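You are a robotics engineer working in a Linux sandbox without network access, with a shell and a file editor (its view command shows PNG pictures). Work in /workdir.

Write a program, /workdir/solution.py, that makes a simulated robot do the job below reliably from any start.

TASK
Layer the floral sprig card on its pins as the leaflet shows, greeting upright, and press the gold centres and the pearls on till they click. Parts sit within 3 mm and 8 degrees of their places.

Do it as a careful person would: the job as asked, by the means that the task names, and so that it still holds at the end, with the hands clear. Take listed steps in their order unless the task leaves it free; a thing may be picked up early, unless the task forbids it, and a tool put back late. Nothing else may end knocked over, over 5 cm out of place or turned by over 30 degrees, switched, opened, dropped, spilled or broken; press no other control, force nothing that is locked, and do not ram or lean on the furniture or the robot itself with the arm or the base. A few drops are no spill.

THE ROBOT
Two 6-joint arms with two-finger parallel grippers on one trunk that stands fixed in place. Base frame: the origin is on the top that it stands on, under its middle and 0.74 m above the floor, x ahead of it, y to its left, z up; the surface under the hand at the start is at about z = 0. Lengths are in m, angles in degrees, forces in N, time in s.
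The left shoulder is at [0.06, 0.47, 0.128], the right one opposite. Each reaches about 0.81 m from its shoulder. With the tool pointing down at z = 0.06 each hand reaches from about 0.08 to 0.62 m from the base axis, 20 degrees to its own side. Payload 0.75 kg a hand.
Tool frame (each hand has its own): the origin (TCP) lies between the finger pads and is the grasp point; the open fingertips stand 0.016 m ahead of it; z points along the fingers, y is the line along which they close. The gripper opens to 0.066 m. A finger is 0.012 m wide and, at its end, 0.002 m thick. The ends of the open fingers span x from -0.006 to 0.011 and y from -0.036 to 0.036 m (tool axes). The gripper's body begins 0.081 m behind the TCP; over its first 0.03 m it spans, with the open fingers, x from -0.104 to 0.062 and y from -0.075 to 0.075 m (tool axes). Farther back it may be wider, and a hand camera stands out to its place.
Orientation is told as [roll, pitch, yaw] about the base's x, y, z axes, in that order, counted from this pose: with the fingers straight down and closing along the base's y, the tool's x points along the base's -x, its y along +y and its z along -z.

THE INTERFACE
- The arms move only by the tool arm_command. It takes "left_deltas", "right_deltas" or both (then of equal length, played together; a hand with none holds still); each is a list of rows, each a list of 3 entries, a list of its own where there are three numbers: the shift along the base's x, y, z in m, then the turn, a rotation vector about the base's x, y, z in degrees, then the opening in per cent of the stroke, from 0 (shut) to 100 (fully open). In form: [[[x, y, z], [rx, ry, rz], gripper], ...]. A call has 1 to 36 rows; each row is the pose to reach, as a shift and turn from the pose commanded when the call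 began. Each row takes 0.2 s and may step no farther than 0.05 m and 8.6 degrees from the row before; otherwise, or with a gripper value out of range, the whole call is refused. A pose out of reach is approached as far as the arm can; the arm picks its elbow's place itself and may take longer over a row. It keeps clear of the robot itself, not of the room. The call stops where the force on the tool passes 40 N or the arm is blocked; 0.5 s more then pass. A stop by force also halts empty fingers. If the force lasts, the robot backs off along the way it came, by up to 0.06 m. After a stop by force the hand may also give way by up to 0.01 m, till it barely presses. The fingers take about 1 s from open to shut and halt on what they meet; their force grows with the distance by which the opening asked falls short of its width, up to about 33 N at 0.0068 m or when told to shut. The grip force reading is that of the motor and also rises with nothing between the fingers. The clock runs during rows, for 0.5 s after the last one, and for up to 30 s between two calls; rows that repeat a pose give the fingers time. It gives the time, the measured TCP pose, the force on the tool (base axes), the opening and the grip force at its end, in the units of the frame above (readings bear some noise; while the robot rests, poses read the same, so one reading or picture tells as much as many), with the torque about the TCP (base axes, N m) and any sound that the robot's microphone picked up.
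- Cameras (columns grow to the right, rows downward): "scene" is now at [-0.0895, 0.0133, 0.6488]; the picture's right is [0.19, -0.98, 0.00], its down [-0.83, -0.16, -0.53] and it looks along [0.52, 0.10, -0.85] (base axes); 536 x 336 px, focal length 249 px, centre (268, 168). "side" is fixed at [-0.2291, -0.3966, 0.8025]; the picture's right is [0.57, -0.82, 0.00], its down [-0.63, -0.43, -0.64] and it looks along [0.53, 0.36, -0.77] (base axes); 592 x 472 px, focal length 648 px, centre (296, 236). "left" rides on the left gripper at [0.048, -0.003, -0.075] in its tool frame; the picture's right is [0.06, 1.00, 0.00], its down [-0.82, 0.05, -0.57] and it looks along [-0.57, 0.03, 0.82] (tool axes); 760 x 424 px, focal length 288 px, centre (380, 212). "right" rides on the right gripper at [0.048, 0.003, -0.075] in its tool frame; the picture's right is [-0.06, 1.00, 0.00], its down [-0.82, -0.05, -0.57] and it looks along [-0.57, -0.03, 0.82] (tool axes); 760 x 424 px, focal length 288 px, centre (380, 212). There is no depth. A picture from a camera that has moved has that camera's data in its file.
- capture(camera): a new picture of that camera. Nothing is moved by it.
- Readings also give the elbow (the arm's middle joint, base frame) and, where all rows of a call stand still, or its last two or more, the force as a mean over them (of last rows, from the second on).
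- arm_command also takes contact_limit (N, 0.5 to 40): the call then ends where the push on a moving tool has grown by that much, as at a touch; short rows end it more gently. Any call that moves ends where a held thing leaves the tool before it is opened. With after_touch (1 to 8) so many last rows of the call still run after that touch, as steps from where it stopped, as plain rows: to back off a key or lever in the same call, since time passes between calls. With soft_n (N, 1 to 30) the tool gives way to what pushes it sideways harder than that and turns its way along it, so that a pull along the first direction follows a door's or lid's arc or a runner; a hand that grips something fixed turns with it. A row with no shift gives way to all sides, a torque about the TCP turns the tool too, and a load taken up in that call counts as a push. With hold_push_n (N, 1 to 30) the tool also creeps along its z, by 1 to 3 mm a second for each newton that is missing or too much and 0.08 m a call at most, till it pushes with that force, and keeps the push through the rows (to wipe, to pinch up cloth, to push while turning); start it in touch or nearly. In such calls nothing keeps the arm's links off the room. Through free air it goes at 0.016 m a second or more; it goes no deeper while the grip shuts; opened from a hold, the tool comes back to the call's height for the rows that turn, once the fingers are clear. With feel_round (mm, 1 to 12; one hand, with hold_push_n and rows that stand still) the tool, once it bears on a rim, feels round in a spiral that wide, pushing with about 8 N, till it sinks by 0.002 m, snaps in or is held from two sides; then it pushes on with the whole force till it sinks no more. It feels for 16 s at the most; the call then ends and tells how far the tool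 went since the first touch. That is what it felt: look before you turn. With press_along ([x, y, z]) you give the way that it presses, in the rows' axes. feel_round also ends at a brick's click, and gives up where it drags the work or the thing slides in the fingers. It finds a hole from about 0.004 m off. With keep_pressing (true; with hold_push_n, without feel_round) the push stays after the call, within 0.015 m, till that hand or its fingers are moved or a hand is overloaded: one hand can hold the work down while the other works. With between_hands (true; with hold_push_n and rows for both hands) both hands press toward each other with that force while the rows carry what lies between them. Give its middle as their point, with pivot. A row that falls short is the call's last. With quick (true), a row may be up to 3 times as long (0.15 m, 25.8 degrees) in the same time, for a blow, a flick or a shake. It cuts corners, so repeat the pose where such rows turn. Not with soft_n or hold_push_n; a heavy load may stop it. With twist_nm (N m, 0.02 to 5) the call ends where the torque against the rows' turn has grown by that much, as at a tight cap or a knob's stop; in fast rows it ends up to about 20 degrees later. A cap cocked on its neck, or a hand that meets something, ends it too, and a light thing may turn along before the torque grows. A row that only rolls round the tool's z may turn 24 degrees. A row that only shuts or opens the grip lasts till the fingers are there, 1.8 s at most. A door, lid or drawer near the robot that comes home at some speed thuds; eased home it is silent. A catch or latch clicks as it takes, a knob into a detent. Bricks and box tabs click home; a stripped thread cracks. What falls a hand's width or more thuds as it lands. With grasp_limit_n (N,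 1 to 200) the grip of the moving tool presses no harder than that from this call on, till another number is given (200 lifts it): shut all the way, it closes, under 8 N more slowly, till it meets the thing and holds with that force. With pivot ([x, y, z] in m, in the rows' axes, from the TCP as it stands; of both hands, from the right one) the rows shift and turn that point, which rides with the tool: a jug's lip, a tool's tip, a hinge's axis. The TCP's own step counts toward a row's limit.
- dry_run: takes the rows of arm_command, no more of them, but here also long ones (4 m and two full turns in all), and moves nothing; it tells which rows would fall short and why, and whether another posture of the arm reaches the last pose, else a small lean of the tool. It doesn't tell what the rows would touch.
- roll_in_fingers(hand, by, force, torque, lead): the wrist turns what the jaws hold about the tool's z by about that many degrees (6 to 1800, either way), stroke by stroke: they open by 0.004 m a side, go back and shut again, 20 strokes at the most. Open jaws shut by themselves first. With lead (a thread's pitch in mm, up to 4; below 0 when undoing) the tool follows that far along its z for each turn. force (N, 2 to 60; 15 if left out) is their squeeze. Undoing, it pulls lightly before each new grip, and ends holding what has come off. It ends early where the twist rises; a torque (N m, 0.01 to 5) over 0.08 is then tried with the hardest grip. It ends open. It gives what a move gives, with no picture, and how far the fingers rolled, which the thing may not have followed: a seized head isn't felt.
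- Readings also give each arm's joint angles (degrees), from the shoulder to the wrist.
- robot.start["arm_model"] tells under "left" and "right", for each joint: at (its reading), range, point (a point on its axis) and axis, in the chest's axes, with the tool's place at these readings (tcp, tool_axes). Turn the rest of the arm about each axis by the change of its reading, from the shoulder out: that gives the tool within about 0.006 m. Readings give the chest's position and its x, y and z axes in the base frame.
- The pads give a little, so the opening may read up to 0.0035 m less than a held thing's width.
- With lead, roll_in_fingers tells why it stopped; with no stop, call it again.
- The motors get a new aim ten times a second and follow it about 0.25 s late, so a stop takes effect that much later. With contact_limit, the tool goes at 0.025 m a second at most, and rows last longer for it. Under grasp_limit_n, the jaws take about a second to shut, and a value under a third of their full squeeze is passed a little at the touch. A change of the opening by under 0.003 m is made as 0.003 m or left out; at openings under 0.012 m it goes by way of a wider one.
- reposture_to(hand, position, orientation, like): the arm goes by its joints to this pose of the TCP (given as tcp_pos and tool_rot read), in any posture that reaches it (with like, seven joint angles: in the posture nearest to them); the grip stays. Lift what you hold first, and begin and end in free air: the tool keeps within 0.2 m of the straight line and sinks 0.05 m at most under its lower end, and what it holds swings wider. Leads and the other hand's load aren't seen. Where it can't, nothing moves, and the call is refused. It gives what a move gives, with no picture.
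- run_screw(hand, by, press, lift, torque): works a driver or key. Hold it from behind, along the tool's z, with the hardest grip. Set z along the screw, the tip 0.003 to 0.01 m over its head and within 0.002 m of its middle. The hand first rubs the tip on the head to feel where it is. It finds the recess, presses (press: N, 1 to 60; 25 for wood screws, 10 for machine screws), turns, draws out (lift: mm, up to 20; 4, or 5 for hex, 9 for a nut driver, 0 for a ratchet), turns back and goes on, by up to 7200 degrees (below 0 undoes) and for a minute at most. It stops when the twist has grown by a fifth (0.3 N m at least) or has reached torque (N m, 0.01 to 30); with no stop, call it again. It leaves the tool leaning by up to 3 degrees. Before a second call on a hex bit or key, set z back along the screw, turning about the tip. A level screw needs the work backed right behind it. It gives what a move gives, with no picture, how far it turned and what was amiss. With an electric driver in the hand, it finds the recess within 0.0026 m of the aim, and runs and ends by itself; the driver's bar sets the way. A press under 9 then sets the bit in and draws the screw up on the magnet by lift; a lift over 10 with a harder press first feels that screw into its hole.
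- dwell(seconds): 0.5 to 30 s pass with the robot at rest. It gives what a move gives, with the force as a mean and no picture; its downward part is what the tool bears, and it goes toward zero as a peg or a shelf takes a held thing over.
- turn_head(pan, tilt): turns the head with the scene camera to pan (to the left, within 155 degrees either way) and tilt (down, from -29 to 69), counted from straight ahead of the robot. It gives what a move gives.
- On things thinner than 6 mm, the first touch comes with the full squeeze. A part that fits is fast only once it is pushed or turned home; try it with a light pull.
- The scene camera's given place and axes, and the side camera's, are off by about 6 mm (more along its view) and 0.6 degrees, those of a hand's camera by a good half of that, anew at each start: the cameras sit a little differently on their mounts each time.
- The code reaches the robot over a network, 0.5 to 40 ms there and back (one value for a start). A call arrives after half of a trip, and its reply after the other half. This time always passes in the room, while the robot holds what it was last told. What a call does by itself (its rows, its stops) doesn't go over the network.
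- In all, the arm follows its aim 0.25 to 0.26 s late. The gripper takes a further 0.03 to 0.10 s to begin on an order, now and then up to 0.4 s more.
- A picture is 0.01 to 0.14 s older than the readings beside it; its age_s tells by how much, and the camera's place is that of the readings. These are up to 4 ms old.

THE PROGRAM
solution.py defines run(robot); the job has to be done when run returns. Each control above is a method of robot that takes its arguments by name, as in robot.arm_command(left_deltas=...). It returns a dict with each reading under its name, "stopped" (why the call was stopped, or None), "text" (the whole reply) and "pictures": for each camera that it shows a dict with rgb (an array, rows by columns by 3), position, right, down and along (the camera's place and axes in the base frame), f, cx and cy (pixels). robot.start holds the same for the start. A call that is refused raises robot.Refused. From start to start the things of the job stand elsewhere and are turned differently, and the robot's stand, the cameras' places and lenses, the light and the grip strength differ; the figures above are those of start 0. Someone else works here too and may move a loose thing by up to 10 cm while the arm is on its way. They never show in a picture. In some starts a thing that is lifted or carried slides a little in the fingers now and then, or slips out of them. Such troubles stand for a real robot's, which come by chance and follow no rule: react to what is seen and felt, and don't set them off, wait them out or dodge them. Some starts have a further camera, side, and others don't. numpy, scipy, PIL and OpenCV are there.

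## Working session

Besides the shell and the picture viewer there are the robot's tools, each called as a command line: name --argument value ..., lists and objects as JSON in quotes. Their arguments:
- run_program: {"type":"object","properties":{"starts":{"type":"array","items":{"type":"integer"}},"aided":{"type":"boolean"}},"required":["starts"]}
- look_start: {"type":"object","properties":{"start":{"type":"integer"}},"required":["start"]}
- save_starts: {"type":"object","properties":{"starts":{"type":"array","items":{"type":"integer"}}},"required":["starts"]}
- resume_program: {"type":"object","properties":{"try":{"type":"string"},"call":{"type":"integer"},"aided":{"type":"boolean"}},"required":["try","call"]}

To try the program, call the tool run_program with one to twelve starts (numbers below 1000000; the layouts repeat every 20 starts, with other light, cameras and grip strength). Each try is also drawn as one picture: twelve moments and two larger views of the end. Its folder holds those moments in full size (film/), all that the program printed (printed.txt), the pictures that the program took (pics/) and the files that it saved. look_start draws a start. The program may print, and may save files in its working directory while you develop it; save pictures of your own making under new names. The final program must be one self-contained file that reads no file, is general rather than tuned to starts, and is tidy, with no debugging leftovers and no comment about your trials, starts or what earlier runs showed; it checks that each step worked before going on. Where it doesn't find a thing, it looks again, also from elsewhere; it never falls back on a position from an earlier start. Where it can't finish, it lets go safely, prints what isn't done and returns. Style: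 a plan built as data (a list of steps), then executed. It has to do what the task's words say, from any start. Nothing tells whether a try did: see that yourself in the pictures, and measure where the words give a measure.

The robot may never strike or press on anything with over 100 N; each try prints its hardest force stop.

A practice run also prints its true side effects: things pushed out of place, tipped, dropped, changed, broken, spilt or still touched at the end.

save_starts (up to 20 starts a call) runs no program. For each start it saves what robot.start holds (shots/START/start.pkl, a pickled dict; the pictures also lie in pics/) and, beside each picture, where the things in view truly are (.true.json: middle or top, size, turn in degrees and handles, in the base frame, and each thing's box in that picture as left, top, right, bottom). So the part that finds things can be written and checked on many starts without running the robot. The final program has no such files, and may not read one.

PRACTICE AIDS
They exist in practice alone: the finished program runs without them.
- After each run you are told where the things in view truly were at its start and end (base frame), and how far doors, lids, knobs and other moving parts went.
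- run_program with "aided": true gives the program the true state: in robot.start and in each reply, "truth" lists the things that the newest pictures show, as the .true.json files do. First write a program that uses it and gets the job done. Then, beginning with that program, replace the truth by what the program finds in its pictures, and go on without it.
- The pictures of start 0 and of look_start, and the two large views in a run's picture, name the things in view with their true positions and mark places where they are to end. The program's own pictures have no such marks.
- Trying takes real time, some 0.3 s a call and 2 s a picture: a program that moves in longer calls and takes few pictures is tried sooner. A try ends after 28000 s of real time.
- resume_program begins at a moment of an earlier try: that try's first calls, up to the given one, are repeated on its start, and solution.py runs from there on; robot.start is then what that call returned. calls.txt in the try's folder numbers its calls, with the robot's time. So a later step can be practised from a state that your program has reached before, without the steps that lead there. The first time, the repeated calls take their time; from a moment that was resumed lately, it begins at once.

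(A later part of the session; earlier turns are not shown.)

```bash
cd /workdir; ls; wc -l src/*; cat dev/build.sh; cat src/g_parts*
```

```text
__pycache__
dev
mont.py
pics
runs
shots
solution.py
src
start0
v
  106 src/a_head.py
  234 src/b_shapes.py
  356 src/c_vision.py
  392 src/d_arm.py
  305 src/e_bench.py
  109 src/f_panel.py
  354 src/g_parts.py
  132 src/h_plan.py
 1988 total
#!/bin/bash
# build.sh [main file]: dev build with the harness; with no argument, the final program
cd /workdir
if [ -n "$1" ]; then cat src/[a-z]_*.py dev/harness.py dev/$1 > solution.py; else cat src/[a-z]_*.py > solution.py; fi
python3 -m py_compile solution.py


# ---------------------------------------------------------------- taking and threading the small parts

AIMS = 0.7 * np.array([(0, 0), (0, 0), (0, 1), (0, -1), (1, 0), (-1, 0)])   # tried in turn after misses


@dataclass
class Hold:
    """How a kind of part is held."""
    yaws: tuple         # of the hand on the part, in degrees
    height: float       # of the fingertips above the part's underside
    force: float
    give: float         # by how much the fingers may read less than the part's width
    play: float         # how far it may slide in the fingers before it is taken anew
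    depth: float = 6.5  # how far below the pins' tips it is let go
    soft: bool = False  # whether it changes its shape in the fingers
    squeeze: float = STROKE  # how far the fingers are told to close beyond its width
    shifts: tuple = (0,)    # where along its length it may be taken


def symmetries(thing):
    """The turns that leave the thing looking the same."""
    period = 2 * np.pi if thing.shape.printed else max(thing.shape.period, 20 * DEG)
    return [pose(rot=turn(z=angle)) for angle in np.arange(round(2 * np.pi / period)) * period]


def obstacles_round(bench, thing, where):
    """Points of what the fingers might meet when they hold the thing there."""
    points = np.vstack([bench.fixtures(thing), *(apply(other.pose, other.shape.points) for other in bench.known(thing))])
    return points[np.linalg.norm((points - where[:3, 3])[:, :2], axis=1) > 8]


def choose_grasp(bench, step, thing):
    """The arm, the hand's pose on the thing, and the thing's width there.

    A toppled cap is taken at a slant, from which the hand can turn it far enough to stand.
    """
    turns, release, best = symmetries(thing), step.release(thing), (np.inf,)
    here, there = (obstacles_round(bench, thing, where) for where in (thing.pose, release))
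    leans = (-60, 48) if thing.toppled else (0, 6, -6, 12, -12, 18, -18)
    for shift, lean, yaw, arm in product(step.hold.shifts, leans, np.multiply(step.hold.yaws, DEG), bench.arms.values()):
        drawback = abs(lean) / 20 + abs(shift) / 8
        if drawback >= best[0]:
            continue
        middle, width = thing.shape.span(np.array([shift, 0, step.hold.height]), yaw)
        grasp = down(middle, yaw) @ pose(rot=turn(y=lean * DEG)) @ pose((0, 0, 2.5 * thing.toppled))
        hands = [thing.pose @ t @ grasp for t in turns]
        picks = [arm.strain(hand, width + 14, here) + 2 * step.tried(hand) for hand in hands]
        places = [0] if thing.toppled else [arm.strain(release @ t @ grasp, width + 8, there) for t in turns]
        cost = min(picks) + min(places) + drawback
        if cost < best[0]:
            best = cost, arm, turns[np.argmin(picks)] @ grasp, width
    if len(best) == 1:
        raise Trouble('it is out of reach')
    return best[1:]


def choose_target(bench, step, arm):
    """The held thing's target, turned by its symmetry to suit the hand."""
    release = step.release(arm.held)
    there = obstacles_round(bench, arm.held, release)
    return step.target(arm.held) @ min(
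        symmetries(arm.held), key=lambda t: arm.strain(release @ t @ inverse(arm.grip), arm.opening + 9, there))


def find_again(bench, arm, thing):
    """Looks at a thing that the hand has come for, which may have been moved meanwhile."""
    view, before = bench.look(arm), thing.pose
    if not bench.examine(view, thing, 25):
        thing.lose(thing.pose[:3, 3])
        raise Trouble('it is not where it was')
    if np.linalg.norm(difference(thing.pose, before)[3:]) > 20 * DEG:
        raise Trouble('it has been turned')
    return view


def reach_round(arm, goal):
    """Lowers the open fingers round a thing, unless they come down on something."""
    nearest = np.inf
    for attempt in range(4):
        if arm.settle(goal, (0.9, 1, 2, 2), tries=1):
            return
        nearest = min(nearest, np.linalg.norm((arm.hand - goal)[:3, 3]))
        if attempt and nearest > 4:
            arm.leads = arm.sure_leads = Arm.LEADS      # what a blocked arm learns is wrong
            raise Trouble('something is in the way')


def pick(bench, step, thing):
    """Takes the thing from where it lies. Returns the arm that holds it."""
    hold = step.hold
    arm, grasp, width = choose_grasp(bench, step, thing)

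    def goal():
        hand = thing.pose @ grasp
        return raised(hand, max(0, bench.floor(hand[:3, 3]) + 0.2 + 4.85 * abs(hand[2, 0]) - hand[2, 3]))

    bench.make_way(arm)
    arm.carry(raised(goal(), 35), 60)
    view = find_again(bench, arm, thing)
    if thing.shape.printed and ink_skew(view, thing) < -0.15:
        thing.pose = thing.pose @ pose(rot=turn(z=np.pi))
        raise Trouble('it lies the other way round')
    narrowest = width - hold.give - min(len(step.grasps), 3)
    step.grasps += (goal(),)
    arm.fingers(width + 14)
    arm.travel(raised(goal(), 5), speed=18)
    if not bench.look(arm).matches[thing].good(0.35):
        raise Trouble('it is not where it was')
    reach_round(arm, goal())
    arm.squeeze(hold.force, width - hold.squeeze)
    if not narrowest < arm.opening < width + 4:
        raise Trouble('the fingers missed it, or tipped it')
    arm.squash, arm.origin = min(1, (arm.opening + 0.8) / width) if hold.soft else 1, arm.hand
    arm.note_grip(replace(thing, doubt=spread(0.8, 0.4, 2, 2) + thing.doubt))
    arm.grip[1, 3] = inverse(grasp)[1, 3]
    arm.grip_doubt[1, :] = arm.grip_doubt[:, 1] = np.eye(6)[1] * (0.8 if hold.soft else 0.2) ** 2
    if not arm.lift(max(8, step.top + 4 - thing.pose[2, 3]) if bench.floor(thing.pose[:3, 3]) > MAT_TOP else 8):
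        raise Trouble('it would not come up')
    arm.take(thing)
    arm.travel(raised(arm.hand, 20))
    check_grip(bench, arm)
    return arm


def set_down(bench, arm):
    """Lays the held thing on a bare spot of the mat, as level as the hand can hold it."""
    thing = arm.held
    lean = np.arctan2(arm.grip[0, 2], -arm.grip[2, 2])
    grasp = inverse(arm.grip) @ pose(rot=turn(y=np.clip(lean, *LEANS) - lean))
    height = 1.5 + max(0, 4.85 * abs(grasp[2, 0]) - grasp[2, 3])
    taken = np.vstack([bench.fixtures(), bench.card.footprint() * 1.1, *(other.footprint() for other in bench.known())])
    tree, fingers = cKDTree(taken[:, :2]), [(x, y * (arm.opening / 2 + 8), 0) for x in (-6, 6) for y in (-1, 1)]
    points = np.vstack([apply(inverse(thing.pose), thing.footprint()), apply(grasp, fingers)])

    def drawback(spot):
        room = tree.query(apply(spot, points)[:, :2], distance_upper_bound=20)[0].min()
        return np.linalg.norm((spot - arm.hand)[:2, 3]) / 150 + 4 * ramp(room, 20, 5) if room > 5 else np.inf

    spots = [pose((x, y, MAT_TOP), turn(z=yaw * 45 * DEG)) for x, y, yaw in product(range(-260, 261, 10), range(-55, 146, 10), range(8))]
    costs, best = np.array([drawback(spot) for spot in spots]), (np.inf, None)
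    for k in np.argsort(costs):
        if costs[k] >= best[0]:
            break
        cost = costs[k] + arm.strain(raised(spots[k], height) @ grasp, arm.opening + 9, taken)
        best = (cost, spots[k]) if cost < best[0] else best
    spot = best[1]
    if spot is None:
        raise Trouble('there is no room to set it down')
    arm.carry(raised(spot, height + 8) @ grasp)
    check_grip(bench, arm)
    arm.settle(raised(spot, height) @ grasp, (3, 1, 3, 5), tries=4, stride=4)
    thing.lose(spot[:3, 3])
    let_go(arm)


def fetch(bench, step, thing):
    """Brings the thing over its pins. Returns the arm that holds it and the thing's target."""
    arm = next((arm for arm in bench.arms.values() if arm.held is thing), None) or pick(bench, step, thing)
    if well_held(arm, step.hold):
        target = choose_target(bench, step, arm)
        arm.carry(hand_for(arm, target, step.top + 8))
        check_grip(bench, arm)
        if well_held(arm, step.hold):
            return arm, target
    set_down(bench, arm)
    raise Trouble('it has to be taken anew')


def well_held(arm, hold):
    """Whether the grip will do: the thing has not slid far, is nearly level, and has not missed its pins often."""
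    slide = difference(inverse(arm.grip), inverse(arm.first_grip))
    return abs(slide[2]) < hold.play and np.hypot(*slide[:2]) < 2 * hold.play and arm.grip[2, 2] < -0.87 and arm.misses < 3


def still_held(arm, view):
    """Whether the thing shows in the fingers or keeps them apart."""
    return view.matches[arm.held].good(0.35) or arm.opening > max(arm.asked + 2.5, 6)


def check_grip(bench, arm, touched=False):
    view = bench.look(arm, touched=touched)
    if not still_held(arm, view):
        raise Trouble('it is not in the fingers')
    arm.held.note_place(arm.hand[:3, 3])
    return view


def hand_for(arm, target, height):
    """The hand's pose that has the held thing over its target, with its underside at that height."""
    return raised(target, height - target[2, 3]) @ inverse(arm.grip)


def astray(arm, target):
    """How far the held thing's worst hole is from its pin, and the height of its highest hole."""
    holes = arm.held.shape.holes
    now = apply(arm.hand @ arm.grip, holes)
    return np.linalg.norm((now - apply(target, holes))[:, :2], axis=1).max(), now[:, 2].max()


def aim(bench, arm, step, target):
    """Holds the thing just above its pins. Returns the target that it is aimed at."""
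    target = nudged(target, np.r_[AIMS[step.misses % len(AIMS)], 0, 0, 0, 0])
    lever = max(np.linalg.norm(arm.held.shape.holes, axis=1).max(), 6)
    for attempt in range(6):
        before, point, entry = arm.q, arm.grip[:3, 3], hand_for(arm, target, step.top - 1)
        above = np.clip(apply(arm.hand, point)[2] - step.top + 1, 3.5, 5.5)
        tolerance = (0.35 if attempt else 0.8, 1.3, min(2, 60 / lever), 14 / lever)
        met = arm.settle(arm.swung(entry, above, point), tolerance, point, tries=6)
        if attempt and met and abs(arm.q - before).max() < 0.35 * DEG:
            break
        bench.check_bearings(arm, check_grip(bench, arm))
    return target


def enter(bench, arm, step, target):
    """Lowers the held thing on its pins. Returns whether it went on them."""
    holes = arm.held.shape.holes
    first = apply(arm.grip, holes)[:, 2]
    depth = max(4.5, step.hold.depth - max(0, step.hold.height - inverse(arm.grip)[2, 3]))
    for goal in (4.5, *np.arange(depth, depth + 5, 1.5)):
        arm.swing(step.top - goal - astray(arm, target)[1], arm.grip[:3, 3])
        check_grip(bench, arm, touched=True)
        off, height = astray(arm, target)
        if height < step.top - depth + 1.3 or np.max(first - apply(arm.grip, holes)[:, 2]) > 1.5:
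            break
    return height < step.top - 3 and off < 3


def let_go(arm):
    arm.held = None
    arm.fingers(arm.opening + 9)
    arm.lift(6)
    arm.travel(raised(arm.hand, 25))
    arm.fingers(60)


def sits_right(thing, target):
    x, y, z = (thing.pose - target)[:3, 3]
    yaw = wrapped(heading(thing.pose) - heading(target), thing.shape.period)
    return np.hypot(x, y) < 2.5 and abs(z) < 3.5 and abs(yaw) < 5 * DEG and thing.pose[2, 2] > np.cos(12 * DEG)


def verify(bench, arm, thing, target):
    """Looks whether the thing that was let go lies in its place. Returns the picture that shows it."""
    bench.rough.add(thing)
    for shift in (0, 25):
        if shift:
            arm.travel(arm.hand @ pose((-shift, 0, -shift)))
        view = bench.look(arm)
        if thing not in bench.rough or bench.examine(view, thing, 0):
            break
    else:
        thing.lose(target[:3, 3])
        raise Trouble('it is not on its pins')
    if not sits_right(thing, target):
        raise Trouble('it sits askew')
    return view


def thread(bench, step, thing):
    """Takes a part and leaves it on its pins. Returns the arm that did so and the part's target."""
    arm, target = fetch(bench, step, thing)
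    aimed, arm.clicked = aim(bench, arm, step, target), False
    try:
        if not enter(bench, arm, step, aimed):
            step.misses, arm.misses = step.misses + 1, arm.misses + 1
            raise Trouble('it missed its pins')
    except Trouble:
        if not arm.clicked:     # a cap that snaps on is reported as having left the fingers
            raise
    thing.pose, thing.doubt, thing.slack = target, spread(0.5, 1.5, 3, 3), (1.5, 3)
    thing.placed, thing.fast = True, arm.clicked
    let_go(arm)
    return arm, target


def point_at(bench, thing, spot):
    """Sets the shut fingers of the handier arm 3 mm above a spot on the thing. Returns the arm."""
    arm, goal = bench.handiest(spot, obstacles_round(bench, thing, pose(spot)))
    bench.make_way(arm)
    arm.carry(raised(goal, 12), 30)
    view = bench.look(arm)
    if thing is not bench.panel:        # which hides the card
        bench.check_bearings(arm, view)
    arm.fingers(0)
    arm.settle(arm.swung(goal, 3, np.zeros(3)), (0.8, 1.5, 2, 10))
    return arm


def draw_back(arm):
    arm.push(arm.q, 0)
    arm.lift(6)
    arm.travel(raised(arm.hand, 20), opening=60)


def hangs(step, thing):
    """Whether a part with several holes is on its pins, and has yet to be helped down them."""
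    holes, pins = (apply(where, thing.shape.holes)[:, :2] for where in (thing.pose, step.target(thing)))
    return thing.placed and len(pins) > 1 and step.presses < 2 and cKDTree(pins).query(holes)[0].max() < 6


def ease_down(bench, step, thing):
    """Nudges a part down beside the highest of its holes. Returns the arm that did so."""
    holes = apply(thing.pose, thing.shape.holes)
    second, first = holes[np.argsort(holes[:, 2])[-2:]]
    spot = np.r_[(first + 16 * unit(second - first))[:2], step.top + thing.shape.top]
    arm = point_at(bench, thing, spot)
    step.presses += 1
    low = raised(arm.hand, step.seat + thing.shape.top + 2.5 - arm.hand[2, 3])
    arm.settle(low, (2, 1.5, 3, 5), stride=3.5, shake=False)
    draw_back(arm)
    thing.pose, thing.doubt = step.target(thing), spread(0.5, *thing.slack, 1)
    return arm


def lay(bench, step, thing):
    """Lays a cut-out on its pins, unless it has fallen into place."""
    if sits_right(thing, step.target(thing)) and not thing.shape.printed:
        thing.placed = True
    elif hangs(step, thing):
        verify(bench, ease_down(bench, step, thing), thing, step.target(thing))
    else:
        arm, target = thread(bench, step, thing)
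        verify(bench, arm, thing, target)


def press_home(bench, step, thing):
    """Presses ever harder on a cap with the shut fingers, till it clicks."""
    top = apply(step.target(thing), (0, 0, thing.shape.top))
    arm = point_at(bench, thing, top)
    arm.clicked = False
    arm.swing(top[2] - 1 - arm.hand[2, 3], np.zeros(3))
    start = arm.q
    for force in (8, 16, 22, 27, 32):
        if not arm.clicked:
            with suppress(Trouble):
                arm.push(start, force)
    thing.fast, felt = arm.clicked, arm.hand[2, 3] > top[2] - 2.5
    draw_back(arm)
    if not thing.fast:
        step.presses += 1
        if not felt or step.presses % 3 == 0:
            thing.lose(top)
        raise Trouble('it did not click')


def press_on(bench, step, thing):
    """Sets a cap on its pin and presses it home."""
    if not thing.placed:
        thread(bench, step, thing)
    if not thing.fast:
        press_home(bench, step, thing)
```

```bash
cd /workdir; cat src/h_plan*; cat src/e_bench*
```

```text
# ---------------------------------------------------------------- the plan

@dataclass
class Step:
    action: object
    part: str
    hold: Hold
    pins: tuple
    seat: float         # height of the part's underside when it is home
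    angle: float = 0    # degrees
    thing: Thing = None
    misses: int = 0     # how often the part has missed its pins
    presses: int = 0    # how often it was pressed in vain
    grasps: tuple = ()  # the hand's poses in which it has been grasped

    @property
    def top(self):
        return max(PINS[pin][2] for pin in self.pins)

    def target(self, thing):
        middle = np.mean([PINS[pin] for pin in self.pins], axis=0) - thing.shape.holes.mean(axis=0)
        return pose((*middle[:2], self.seat), turn(z=self.angle * DEG))

    def release(self, thing):
        """The thing's pose when it is let go."""
        return raised(self.target(thing), self.top - self.hold.depth - self.seat)

    def tried(self, hand):
        """How many of the earlier grasps were much like this one."""
        return sum(np.linalg.norm((hand - old)[:3, 3]) < 6 and abs(hand[:3, 1] @ old[:3, 1]) > 0.96 for old in self.grasps)

    def __str__(self):
        return self.part + f' ({self.pins[0]} pin)' * (len(self.pins) == 1)


# The force limit holds from the first touch only if the fingers are told to shut all the way.
# The limp blossoms yield to any force, so the fingers must stop short on them.
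STEM = Hold((0, 180), height=-1.5, force=7, give=0.8, play=6)
LEAVES = Hold((0,), height=-1.5, force=6, give=0.5, play=5, shifts=(0, 17, -17))
LARGE = Hold((-18, 18), height=3.5, force=7, give=6.5, play=4, soft=True)
LIMP = replace(LARGE, force=12, give=8, squeeze=5)
SMALL = Hold((-18, 18), height=3.3, force=6, give=6.5, play=3.5, depth=6, soft=True)
BANNER = Hold((0, 180), height=-0.5, force=8, give=1.2, play=4, shifts=(0, 10, -10))
CENTRE = Hold((0,), height=5, force=20, give=5.5, play=2, depth=4.5, squeeze=6.5)
PEARL = replace(CENTRE, height=3)

PLAN = [
    Step(lay_panel, 'panel', None, tuple(PINS), 14.3),
    Step(lay, 'stem', STEM, ('pink', 'orange', 'yellow'), 16.3),
    Step(lay, 'leaves', LEAVES, ('pink',), 19.4, 108),
    Step(lay, 'leaves', LEAVES, ('orange',), 19.4, 82),
    Step(lay, 'leaves', LEAVES, ('yellow',), 19.4, 64.6),
    Step(lay, 'large pink', LIMP, ('pink',), 21.9, 0),
    Step(lay, 'large orange', LIMP, ('orange',), 21.9, 18),
    Step(lay, 'large yellow', LARGE, ('yellow',), 21.9, 36),
    Step(lay, 'small pink', SMALL, ('pink',), 25.6, 36),
    Step(lay, 'small orange', SMALL, ('orange',), 25.6, 54),
    Step(lay, 'small yellow', SMALL, ('yellow',), 25.6, 0),
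    Step(press_on, 'centre', CENTRE, ('pink',), 29.3),
    Step(press_on, 'centre', CENTRE, ('orange',), 29.3),
    Step(press_on, 'centre', CENTRE, ('yellow',), 29.3),
    Step(lay, 'banner', BANNER, ('left', 'right'), 16.3),
    Step(press_on, 'pearl', PEARL, ('left',), 21.3),
    Step(press_on, 'pearl', PEARL, ('right',), 21.3),
]
TRIES = 15


def part_for(bench, step):
    """Of the loose parts that fit the step, the one farthest from the robot."""
    loose = [thing for thing in bench.parts() if thing.name.startswith(step.part) and not thing.placed]
    return max(loose, key=lambda thing: -np.inf if thing.pose is None else thing.pose[1, 3])


def regroup(bench, arm):
    """Takes the hand back from the work, and sees what it still holds."""
    thing, arm.adrift = arm.held, True
    if thing and not (arm.opening > 0.3 if thing is bench.panel else still_held(arm, bench.look(arm, touched=True))):
        arm.held = None
        thing.lose((arm.hand @ arm.grip)[:3, 3])
    if arm.hand[2, 3] < CRUISE - 15:
        if not arm.held:
            arm.fingers(arm.opening + 9)
        if arm.held or arm.hand[2, 2] < -0.9:
            arm.lift(max(6, 44 - arm.hand[2, 3]))
        else:
            arm.travel(arm.hand @ pose((0, 0, -30)), speed=10)


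def carry_out(bench, step):
    lost = 0
    for attempt in range(TRIES):
        try:
            step.thing = step.thing or part_for(bench, step)
            if step.thing.pose is None and not bench.search(step.thing):
                lost += 1
                raise Trouble('it was not found')
            return step.action(bench, step, step.thing)
        except Trouble as trouble:
            print(f'{step}: {trouble}')
            if lost > 1:
                break
            for arm in bench.arms.values():
                with suppress(Trouble):
                    regroup(bench, arm)
    raise Trouble(f'{step} failed {attempt + 1} times')


def leave(bench):
    """Sets down what is still held where it was taken from, and takes the hands away."""
    for arm in bench.arms.values():
        with suppress(Trouble):
            if arm.held:
                arm.carry(raised(arm.origin, 6))
                let_go(arm)
        with suppress(Trouble):
            bench.park(arm)


def run(robot):
    bench, steps = Bench(robot), [replace(step) for step in PLAN]
    try:
        bench.get_ready()
        while steps:
            carry_out(bench, steps[0])
            print(f'{steps.pop(0)}: done')
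    except Trouble as trouble:
        print(f'Gave up: {trouble}. Not done: {", ".join(map(str, steps))}.')
    finally:
        leave(bench)


# ---------------------------------------------------------------- keeping track of things

FROM_BASE = pose(rot=turn(z=90 * DEG))
BARE_MAT = np.array([(x, y, MAT_TOP) for x in range(-330, 331, 6) for y in range(-82, 183, 6)
                     if abs(y) > 75 or x > 100 or -135 < x < -100])
# How far a held thing may have moved since the last look, along and about the tool's axes.
CREPT, PUSHED, SLIPPED = (np.diag(np.square(np.multiply(deviations, [1, 1, 1, DEG, DEG, DEG]))) for deviations in (
    (0.15, 0.05, 0.1, 0.5, 0.7, 0.7), (0.7, 0.1, 0.8, 2, 3, 1.5), (1.2, 0.2, 2.5, 4, 10, 8)))


def alike(one, other):
    """Whether one thing's colours could be taken for the other's."""
    return one.colour == other.colour or {one.colour, other.colour} in ({'gold', 'yellow'}, {'pearl', 'navy'}, {'pearl', 'white'})


class Bench:
    """The arms, the cameras, and what they have shown of the kit."""

    def __init__(self, robot):
        self.robot, self.things = robot, kit()
        self.card, self.mat, self.panel = (self.things[name] for name in ('card', 'mat', 'panel'))
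        self.arms = {side: Arm(robot, side, FROM_BASE) for side in ('left', 'right')}
        self.ring = None                # the print on the laid panel
        self.rough = set()              # things that have yet to be seen closely

    def picture(self, camera):
        return self.robot.capture(camera=camera)['pictures'][camera]

    def parts(self):
        return [thing for thing in self.things.values() if thing not in (self.card, self.mat)]

    def known(self, besides=None):
        """The parts that lie in known places."""
        held = [arm.held for arm in self.arms.values()]
        return [thing for thing in self.parts() if thing.pose is not None and thing not in held and thing is not besides]

    def lookalikes(self, thing):
        """The parts that could be taken for the thing, but are known to be others."""
        return [other for other in self.known(thing)
                if alike(thing, other) and (other not in self.rough or other.shape is thing.shape)]

    def floor(self, point):
        """The height of the top under that point."""
        if np.all(abs(point[:2]) < (85, 60)):
            return PANEL_TOP if self.panel.placed else CARD_TOP
        return MAT_TOP * np.all(abs(point[:2] - self.mat.pose[:2, 3]) < (340, 140))

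    def fixtures(self, besides=None):
        """Points of the pins and of the stands, but for the one that a thing still lies on."""
        pins = [(x, y, z) for x, y, top in PINS.values() for z in (20, top)]
        stands = [thing.stand for thing in self.parts() if thing.stand is not None and not (thing is besides and thing.on_stand)]
        return np.vstack([pins, *stands])

    def handiest(self, point, obstacles=np.zeros((0, 3))):
        """The arm that is best brought to that point, pointing down, and its hand's pose there."""
        def effort(way):
            arm, goal = way
            return arm.strain(goal, 0, obstacles) + np.linalg.norm(difference(goal, arm.hand) / [400, 400, 400, 4, 4, 4])

        return min(product(self.arms.values(), (down(point, yaw * 15 * DEG) for yaw in range(24))), key=effort)

    @staticmethod
    def park(arm):
        """Takes the hand up and aside, out of the head's view and the other hand's way."""
        hand, shoulder = arm.hand, arm.chain.points[0]
        aside = down((0.85 * shoulder[0] + 0.15 * arm.from_base[0, 3], shoulder[1] + 290, 170), -90 * DEG)
        if np.linalg.norm((aside - hand)[:3, 3]) > 30:
            arm.travel(*[raised(hand, 45)] * int(hand[2, 3] < 70 and arm.posture(raised(hand, 45)) is not None), aside)
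        arm.anchor()

    def make_way(self, arm):
        for other in self.arms.values():
            if other is not arm and abs(other.hand[0, 3]) < 330:
                self.park(other)

    def get_ready(self):
        """Finds the card and the kit, and learns where the hands truly are."""
        for arm in self.arms.values():
            self.park(arm)
        self.survey(*self.find_card())
        for arm in self.arms.values():
            self.find_fingers(arm)
            self.take_bearings(arm)
            self.tour(arm)

    def find_card(self):
        """Makes the card's frame that of the arms. Returns the head's picture and its camera's pose."""
        for pan, tilt_down in ((0, 60), (20, 55), (-20, 55), (0, 45)):
            self.robot.turn_head(pan=pan, tilt=tilt_down)
            picture = self.picture('scene')
            view = View(picture, grey_of(picture['rgb']), FROM_BASE @ camera_pose(picture))
            score, where = spot(view, self.card, np.array([0, 300]), (350, 250), CARD_TOP)
            if score > 0.5:
                from_base = inverse(raised(where, -CARD_TOP)) @ FROM_BASE
                for side, old in list(self.arms.items()):
                    arm = self.arms[side] = Arm(self.robot, side, from_base)
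                    arm.q, arm.order = old.q, old.order
                self.card.pose, self.card.doubt = pose((0, 0, CARD_TOP)), spread(0, 0, 0, 0)
                self.mat.pose, self.mat.doubt = pose((0, 50, 0)), spread(10, 0, 0, 2)
                return picture, from_base @ camera_pose(picture)
        raise Trouble('the card was not found')

    def survey(self, picture, camera):
        """Seeks the cut-outs in the head's picture, in which the caps are too small to tell."""
        view = View(picture, grey_of(picture['rgb']), camera)
        view.balance(BARE_MAT)
        align(view, [self.card, self.mat], spread(15, 5, 0.6, 3), np.zeros(3), reaches_for(14))
        self.mat.doubt = spread(2, 0, 0, 0.4)
        on_mat = np.zeros_like(view.free)
        fill(on_mat, view.cover(self.mat.shape, self.mat.pose))
        fill(on_mat, view.cover(rectangle(100, 75, 0, 0), self.card.pose), 0)
        view.free *= on_mat
        for thing in self.parts():
            if isinstance(thing.shape, Flat):
                score, where = spot(view, thing, self.mat.pose[:3, 3], (330, 135), thing.rest, self.known())
                if score > 0.1:
                    thing.pose, thing.doubt = where, spread(4, 0, 0, 5)
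                    self.rough.add(thing)

    def find_fingers(self, arm):
        """Learns how the camera sits on the hand from the outline of the open fingers."""
        self.make_way(arm)
        for x, y in ((120, 60), (200, 40), (0, 20)):
            arm.travel(down((x * np.sign(arm.chain.points[0, 0]), y, 150), -90 * DEG), opening=STROKE)
            picture = self.picture(arm.side)
            arm.grey = grey_of(picture['rgb'])
            view = View(picture, arm.grey, inverse(arm.chain.at(arm.q)[0]) @ arm.from_base @ camera_pose(picture))
            fingers = Thing('fingers', 'dark', Fingers(arm.opening), 0, np.eye(4), spread(0, 0, 0, 0))
            if align(view, [fingers], spread(4, 4, 0.35, 0.35), view.camera[:3, 3], reaches_for(40))[2][fingers].good(0.7):
                arm.mount = view.camera
                return
        raise Trouble(f'the {arm.side} camera does not show its fingers')

    def take_bearings(self, arm):
        """Learns anew where the hand truly is, by looking at the card from two sides."""
        self.make_way(arm)
        arm.errors, side = Errors(), np.sign(arm.chain.points[0, 0])
        for x, y, z, yaw in ((20, -10, 90, 20), (60, 0, 62, 90)):
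            arm.carry(down((side * x, y, z), (side * yaw - 90) * DEG))
            self.look(arm)

    def tour(self, arm):
        """Looks at the arm's half of the mat."""
        side = np.sign(arm.chain.points[0, 0])
        for x, y, z, yaw in ((170, 40, 75, 70), (150, 135, 125, 0)):
            arm.travel(down((side * x, y, z), (side * yaw - 90) * DEG))
            view = self.look(arm)
        for thing in self.parts():
            if thing.pose is None:
                self.discover(view, thing, arm.hand[:3, 3], (220, 62))

    def discover(self, view, thing, middle, radius):
        """Seeks a thing whose place is unknown, lying as it was laid out, in a picture from a hand."""
        score, thing.pose = spot(view, thing, middle, radius, thing.rest, self.lookalikes(thing))
        if score > 0.25 and self.examine(view, thing, 8):
            self.rough.add(thing)
        else:
            thing.pose = None

    def search(self, thing):
        """Seeks a lost thing where it has been, then all over the mat. Returns whether it was found."""
        if any(self.locate(thing, place) for place in thing.trail):
            return True
        others, last = self.lookalikes(thing), (*thing.trail, (0, 135))[0]
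        stations = sorted(product((-170, 170), (135, 45, -45)), key=lambda station: np.hypot(*np.subtract(last, station)))
        for x, y in [np.clip(last, (-300, -45), (300, 135)), *stations]:
            arm, goal = self.arms['left' if x < 0 else 'right'], down((x, y, 130), np.sign(60.5 - y) * 90 * DEG)
            if arm.posture(goal) is None:
                continue
            self.make_way(arm)
            arm.carry(goal, STROKE)
            view = self.look(arm)
            for _ in range(3):
                score, where = spot(view, thing, np.array([x, y]), (220, min(110, 200 - y)), MAT_TOP, others)
                if score < 0.25:
                    break
                if self.locate(thing, where[:2, 3]):
                    return True
                others.append(replace(thing, pose=where))
        return False

    def locate(self, thing, place):
        """Seeks a thing near that place, lying any way, in two pictures. Returns whether it was found."""
        arm, hand = self.handiest((*place, 75 + 0.7 * thing.shape.radius))
        goals, views = [hand @ pose((shift, 0, 0)) for shift in (35, -30)], []
        if any(arm.posture(goal) is None for goal in goals):
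            return False
        self.make_way(arm)
        for goal in goals:
            arm.carry(goal, STROKE)
            views.append(self.look(arm))
        return self.recognise(views, thing, np.array([*place, self.floor(np.array(place))]))

    def recognise(self, views, thing, middle):
        """Gives the thing the pose near the middle that these pictures bear out, if there is one."""
        others, best, most = self.lookalikes(thing), None, 0.5
        for leaning in (False, True):
            for start in likely_poses(views, thing, middle, others, leaning) if most < 0.75 else ():
                gap = start[2, 3] - self.floor(start[:3, 3]) - thing.shape.radius * (start[2, 2] < 0.5)
                trials = [(start, (3, 8)), (start, (3, 0.1)), (raised(start, -gap), (0.1, 0.1))]
                for where, slack in trials[:1 if leaning else 3]:
                    trial = replace(thing, pose=where, doubt=spread(2, *slack, 8), slack=np.minimum(slack, (1, 3)))
                    share = fit_all(views, trial, 10) - np.dot(trial.slack, (0.025, 0.012))
                    twins = [other.middle - trial.middle for other in others if other.shape is thing.shape]
                    apart = all(np.hypot(*twin[:2]) > 9 for twin in twins)
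                    if share > most and apart and np.mean([coloured(view, trial) for view in views]) > 0.3:
                        best, most = trial, share
        if best:
            thing.pose, thing.doubt, thing.slack = best.pose, best.doubt + spread(0.5, *best.slack, 2), tuple(best.slack)
            self.rough.discard(thing)
        return bool(best)

    def look(self, arm, beside=None, touched=False):
        """Takes a picture from the hand, and refines by it where the hand and the things in view are.

        That includes what the hand holds, or what the arm beside it holds; this may have touched something.
        """
        view = View(self.picture(arm.side), arm.grey, arm.hand @ arm.mount)
        view.hide_fingers(arm.hand, arm.opening)
        arm.grey = arm.grey + view.balance(BARE_MAT)
        if arm.held:
            doubts = (turned_doubt(doubt, arm.hand[:3, :3]) for doubt in (PUSHED if touched else CREPT, SLIPPED))
            self.see_grip(arm, view, *doubts)
        self.see_marks(arm, view.without([other.carried() for other in (arm, beside) if other and other.held]))
        view.camera = arm.hand @ arm.mount
        if beside:
            self.see_grip(beside, view, spread(1, 1, 1, 0.7), spread(8, 8, 3, 4))
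        rest = view.without([other.carried() for other in (arm, beside) if other and other.held])
        for thing in self.known():
            if thing in self.rough and rest.share(thing) > 0.9 and view.distance(thing) < min(220, 1.5 * view.eye(thing.pose)[2]):
                self.examine(rest, thing, 12)
        return view

    def see_marks(self, arm, view):
        """Learns the hand's true pose from the things that are well known and show where they should."""
        hand, doubt = arm.hand, arm.doubt()
        unsure = np.sqrt(np.diag(doubt)) * view.focal
        reaches = reaches_for(4 * (unsure[:3].max() / (hand[2, 3] + 80) + unsure[3:].max()))
        fixed = [self.card, self.mat]
        marks = [self.ring if thing is self.panel and thing.placed else thing for thing in fixed + self.known()]
        marks = [thing for thing in marks if thing and thing not in self.rough and view.share(thing) > 0]
        amiss = []
        while marks:
            trials = [replace(t, doubt=t.doubt + spread(0.06, 0, 0, 0.1) * (t not in fixed)) for t in marks]
            twist, left, matches = align(view, trials, doubt, hand[:3, 3], reaches)
            view.matches.update(zip(marks, matches.values()))
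            poor = [t for t in marks if view.matches[t].shown > 20 and not view.matches[t].good(0.3, 0)]
            if not poor:
                for thing, trial in zip(marks, trials):
                    thing.pose, thing.doubt = trial.pose, trial.doubt
                if sum(match.hits for match in matches.values()) > 80:
                    self.rough.update(thing for thing in amiss if thing not in fixed and not thing.placed)
                return arm.learn(nudged(hand, twist), twist, doubt, left)
            view.camera, amiss = hand @ arm.mount, amiss + poor
            marks = [thing for thing in marks if thing not in poor]

    def check_bearings(self, arm, view):
        """Makes sure that the card, or what lies on it, was seen where it should be."""
        marks = [match for thing, match in view.matches.items() if thing is self.card or thing.placed]
        if sum(match.hits for match in marks if match.good(0.3, 0)) <= 40:
            self.take_bearings(arm)
            raise Trouble('the card does not show where it should')

    def examine(self, view, thing, radius):
        """Seeks the thing near its last place in a picture from a hand. Returns whether it is there."""
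        others = [other for other in self.known(thing) if other not in self.rough]
        clear = view.without([other for other in others if other.summit > thing.summit + 1])
        period, yaw = thing.shape.period, heading(thing.pose)
        starts = [thing.pose]
        if not thing.placed and not any(thing.slack):
            others = [other for other in others if alike(thing, other)]
            score, where = spot(clear, thing, thing.pose[:3, 3], radius, thing.pose[2, 3], others, yaw, radius / 16)
            starts += [where] * int(score > 0.15)
        elif thing.placed and len(thing.shape.holes) == 1:
            starts += [thing.pose @ pose(rot=turn(z=angle)) for angle in np.arange(8 * DEG, period - 4 * DEG, 8 * DEG)]
        best, match = None, Match()
        for slack, start in product(dict.fromkeys([thing.slack if thing.placed else (0, 0), thing.slack]), starts):
            trial = replace(thing, pose=start, doubt=spread(1.5, *slack, 5 * (period > 1 or thing.toppled)))
            found = fit(clear, trial, 7)
            if found.good(0.45) and found.hits > 1.1 * match.hits:
                best, match = trial, found
            if match.good(0.75):
                break
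        view.matches[thing] = match
        if best is None:
            return False
        thing.pose, thing.doubt = best.pose, best.doubt + spread(0.3, 0, 0, 0.3)
        thing.note_stand()
        self.rough.discard(thing)
        return True

    @staticmethod
    def see_grip(arm, view, creep, slip):
        """Refines the pose of the held thing, which has crept a little in the fingers or has slipped."""
        best = None
        for doubt, pixels in ((creep, 5), (slip, 20)):
            trial = arm.carried()
            trial.doubt += doubt
            match = fit(view, trial, pixels)
            if best is None or match.hits > 1.15 * view.matches[arm.held].hits + 3:
                best, view.matches[arm.held] = trial, match
        if view.matches[arm.held].good(0.3):
            arm.note_grip(best)
```

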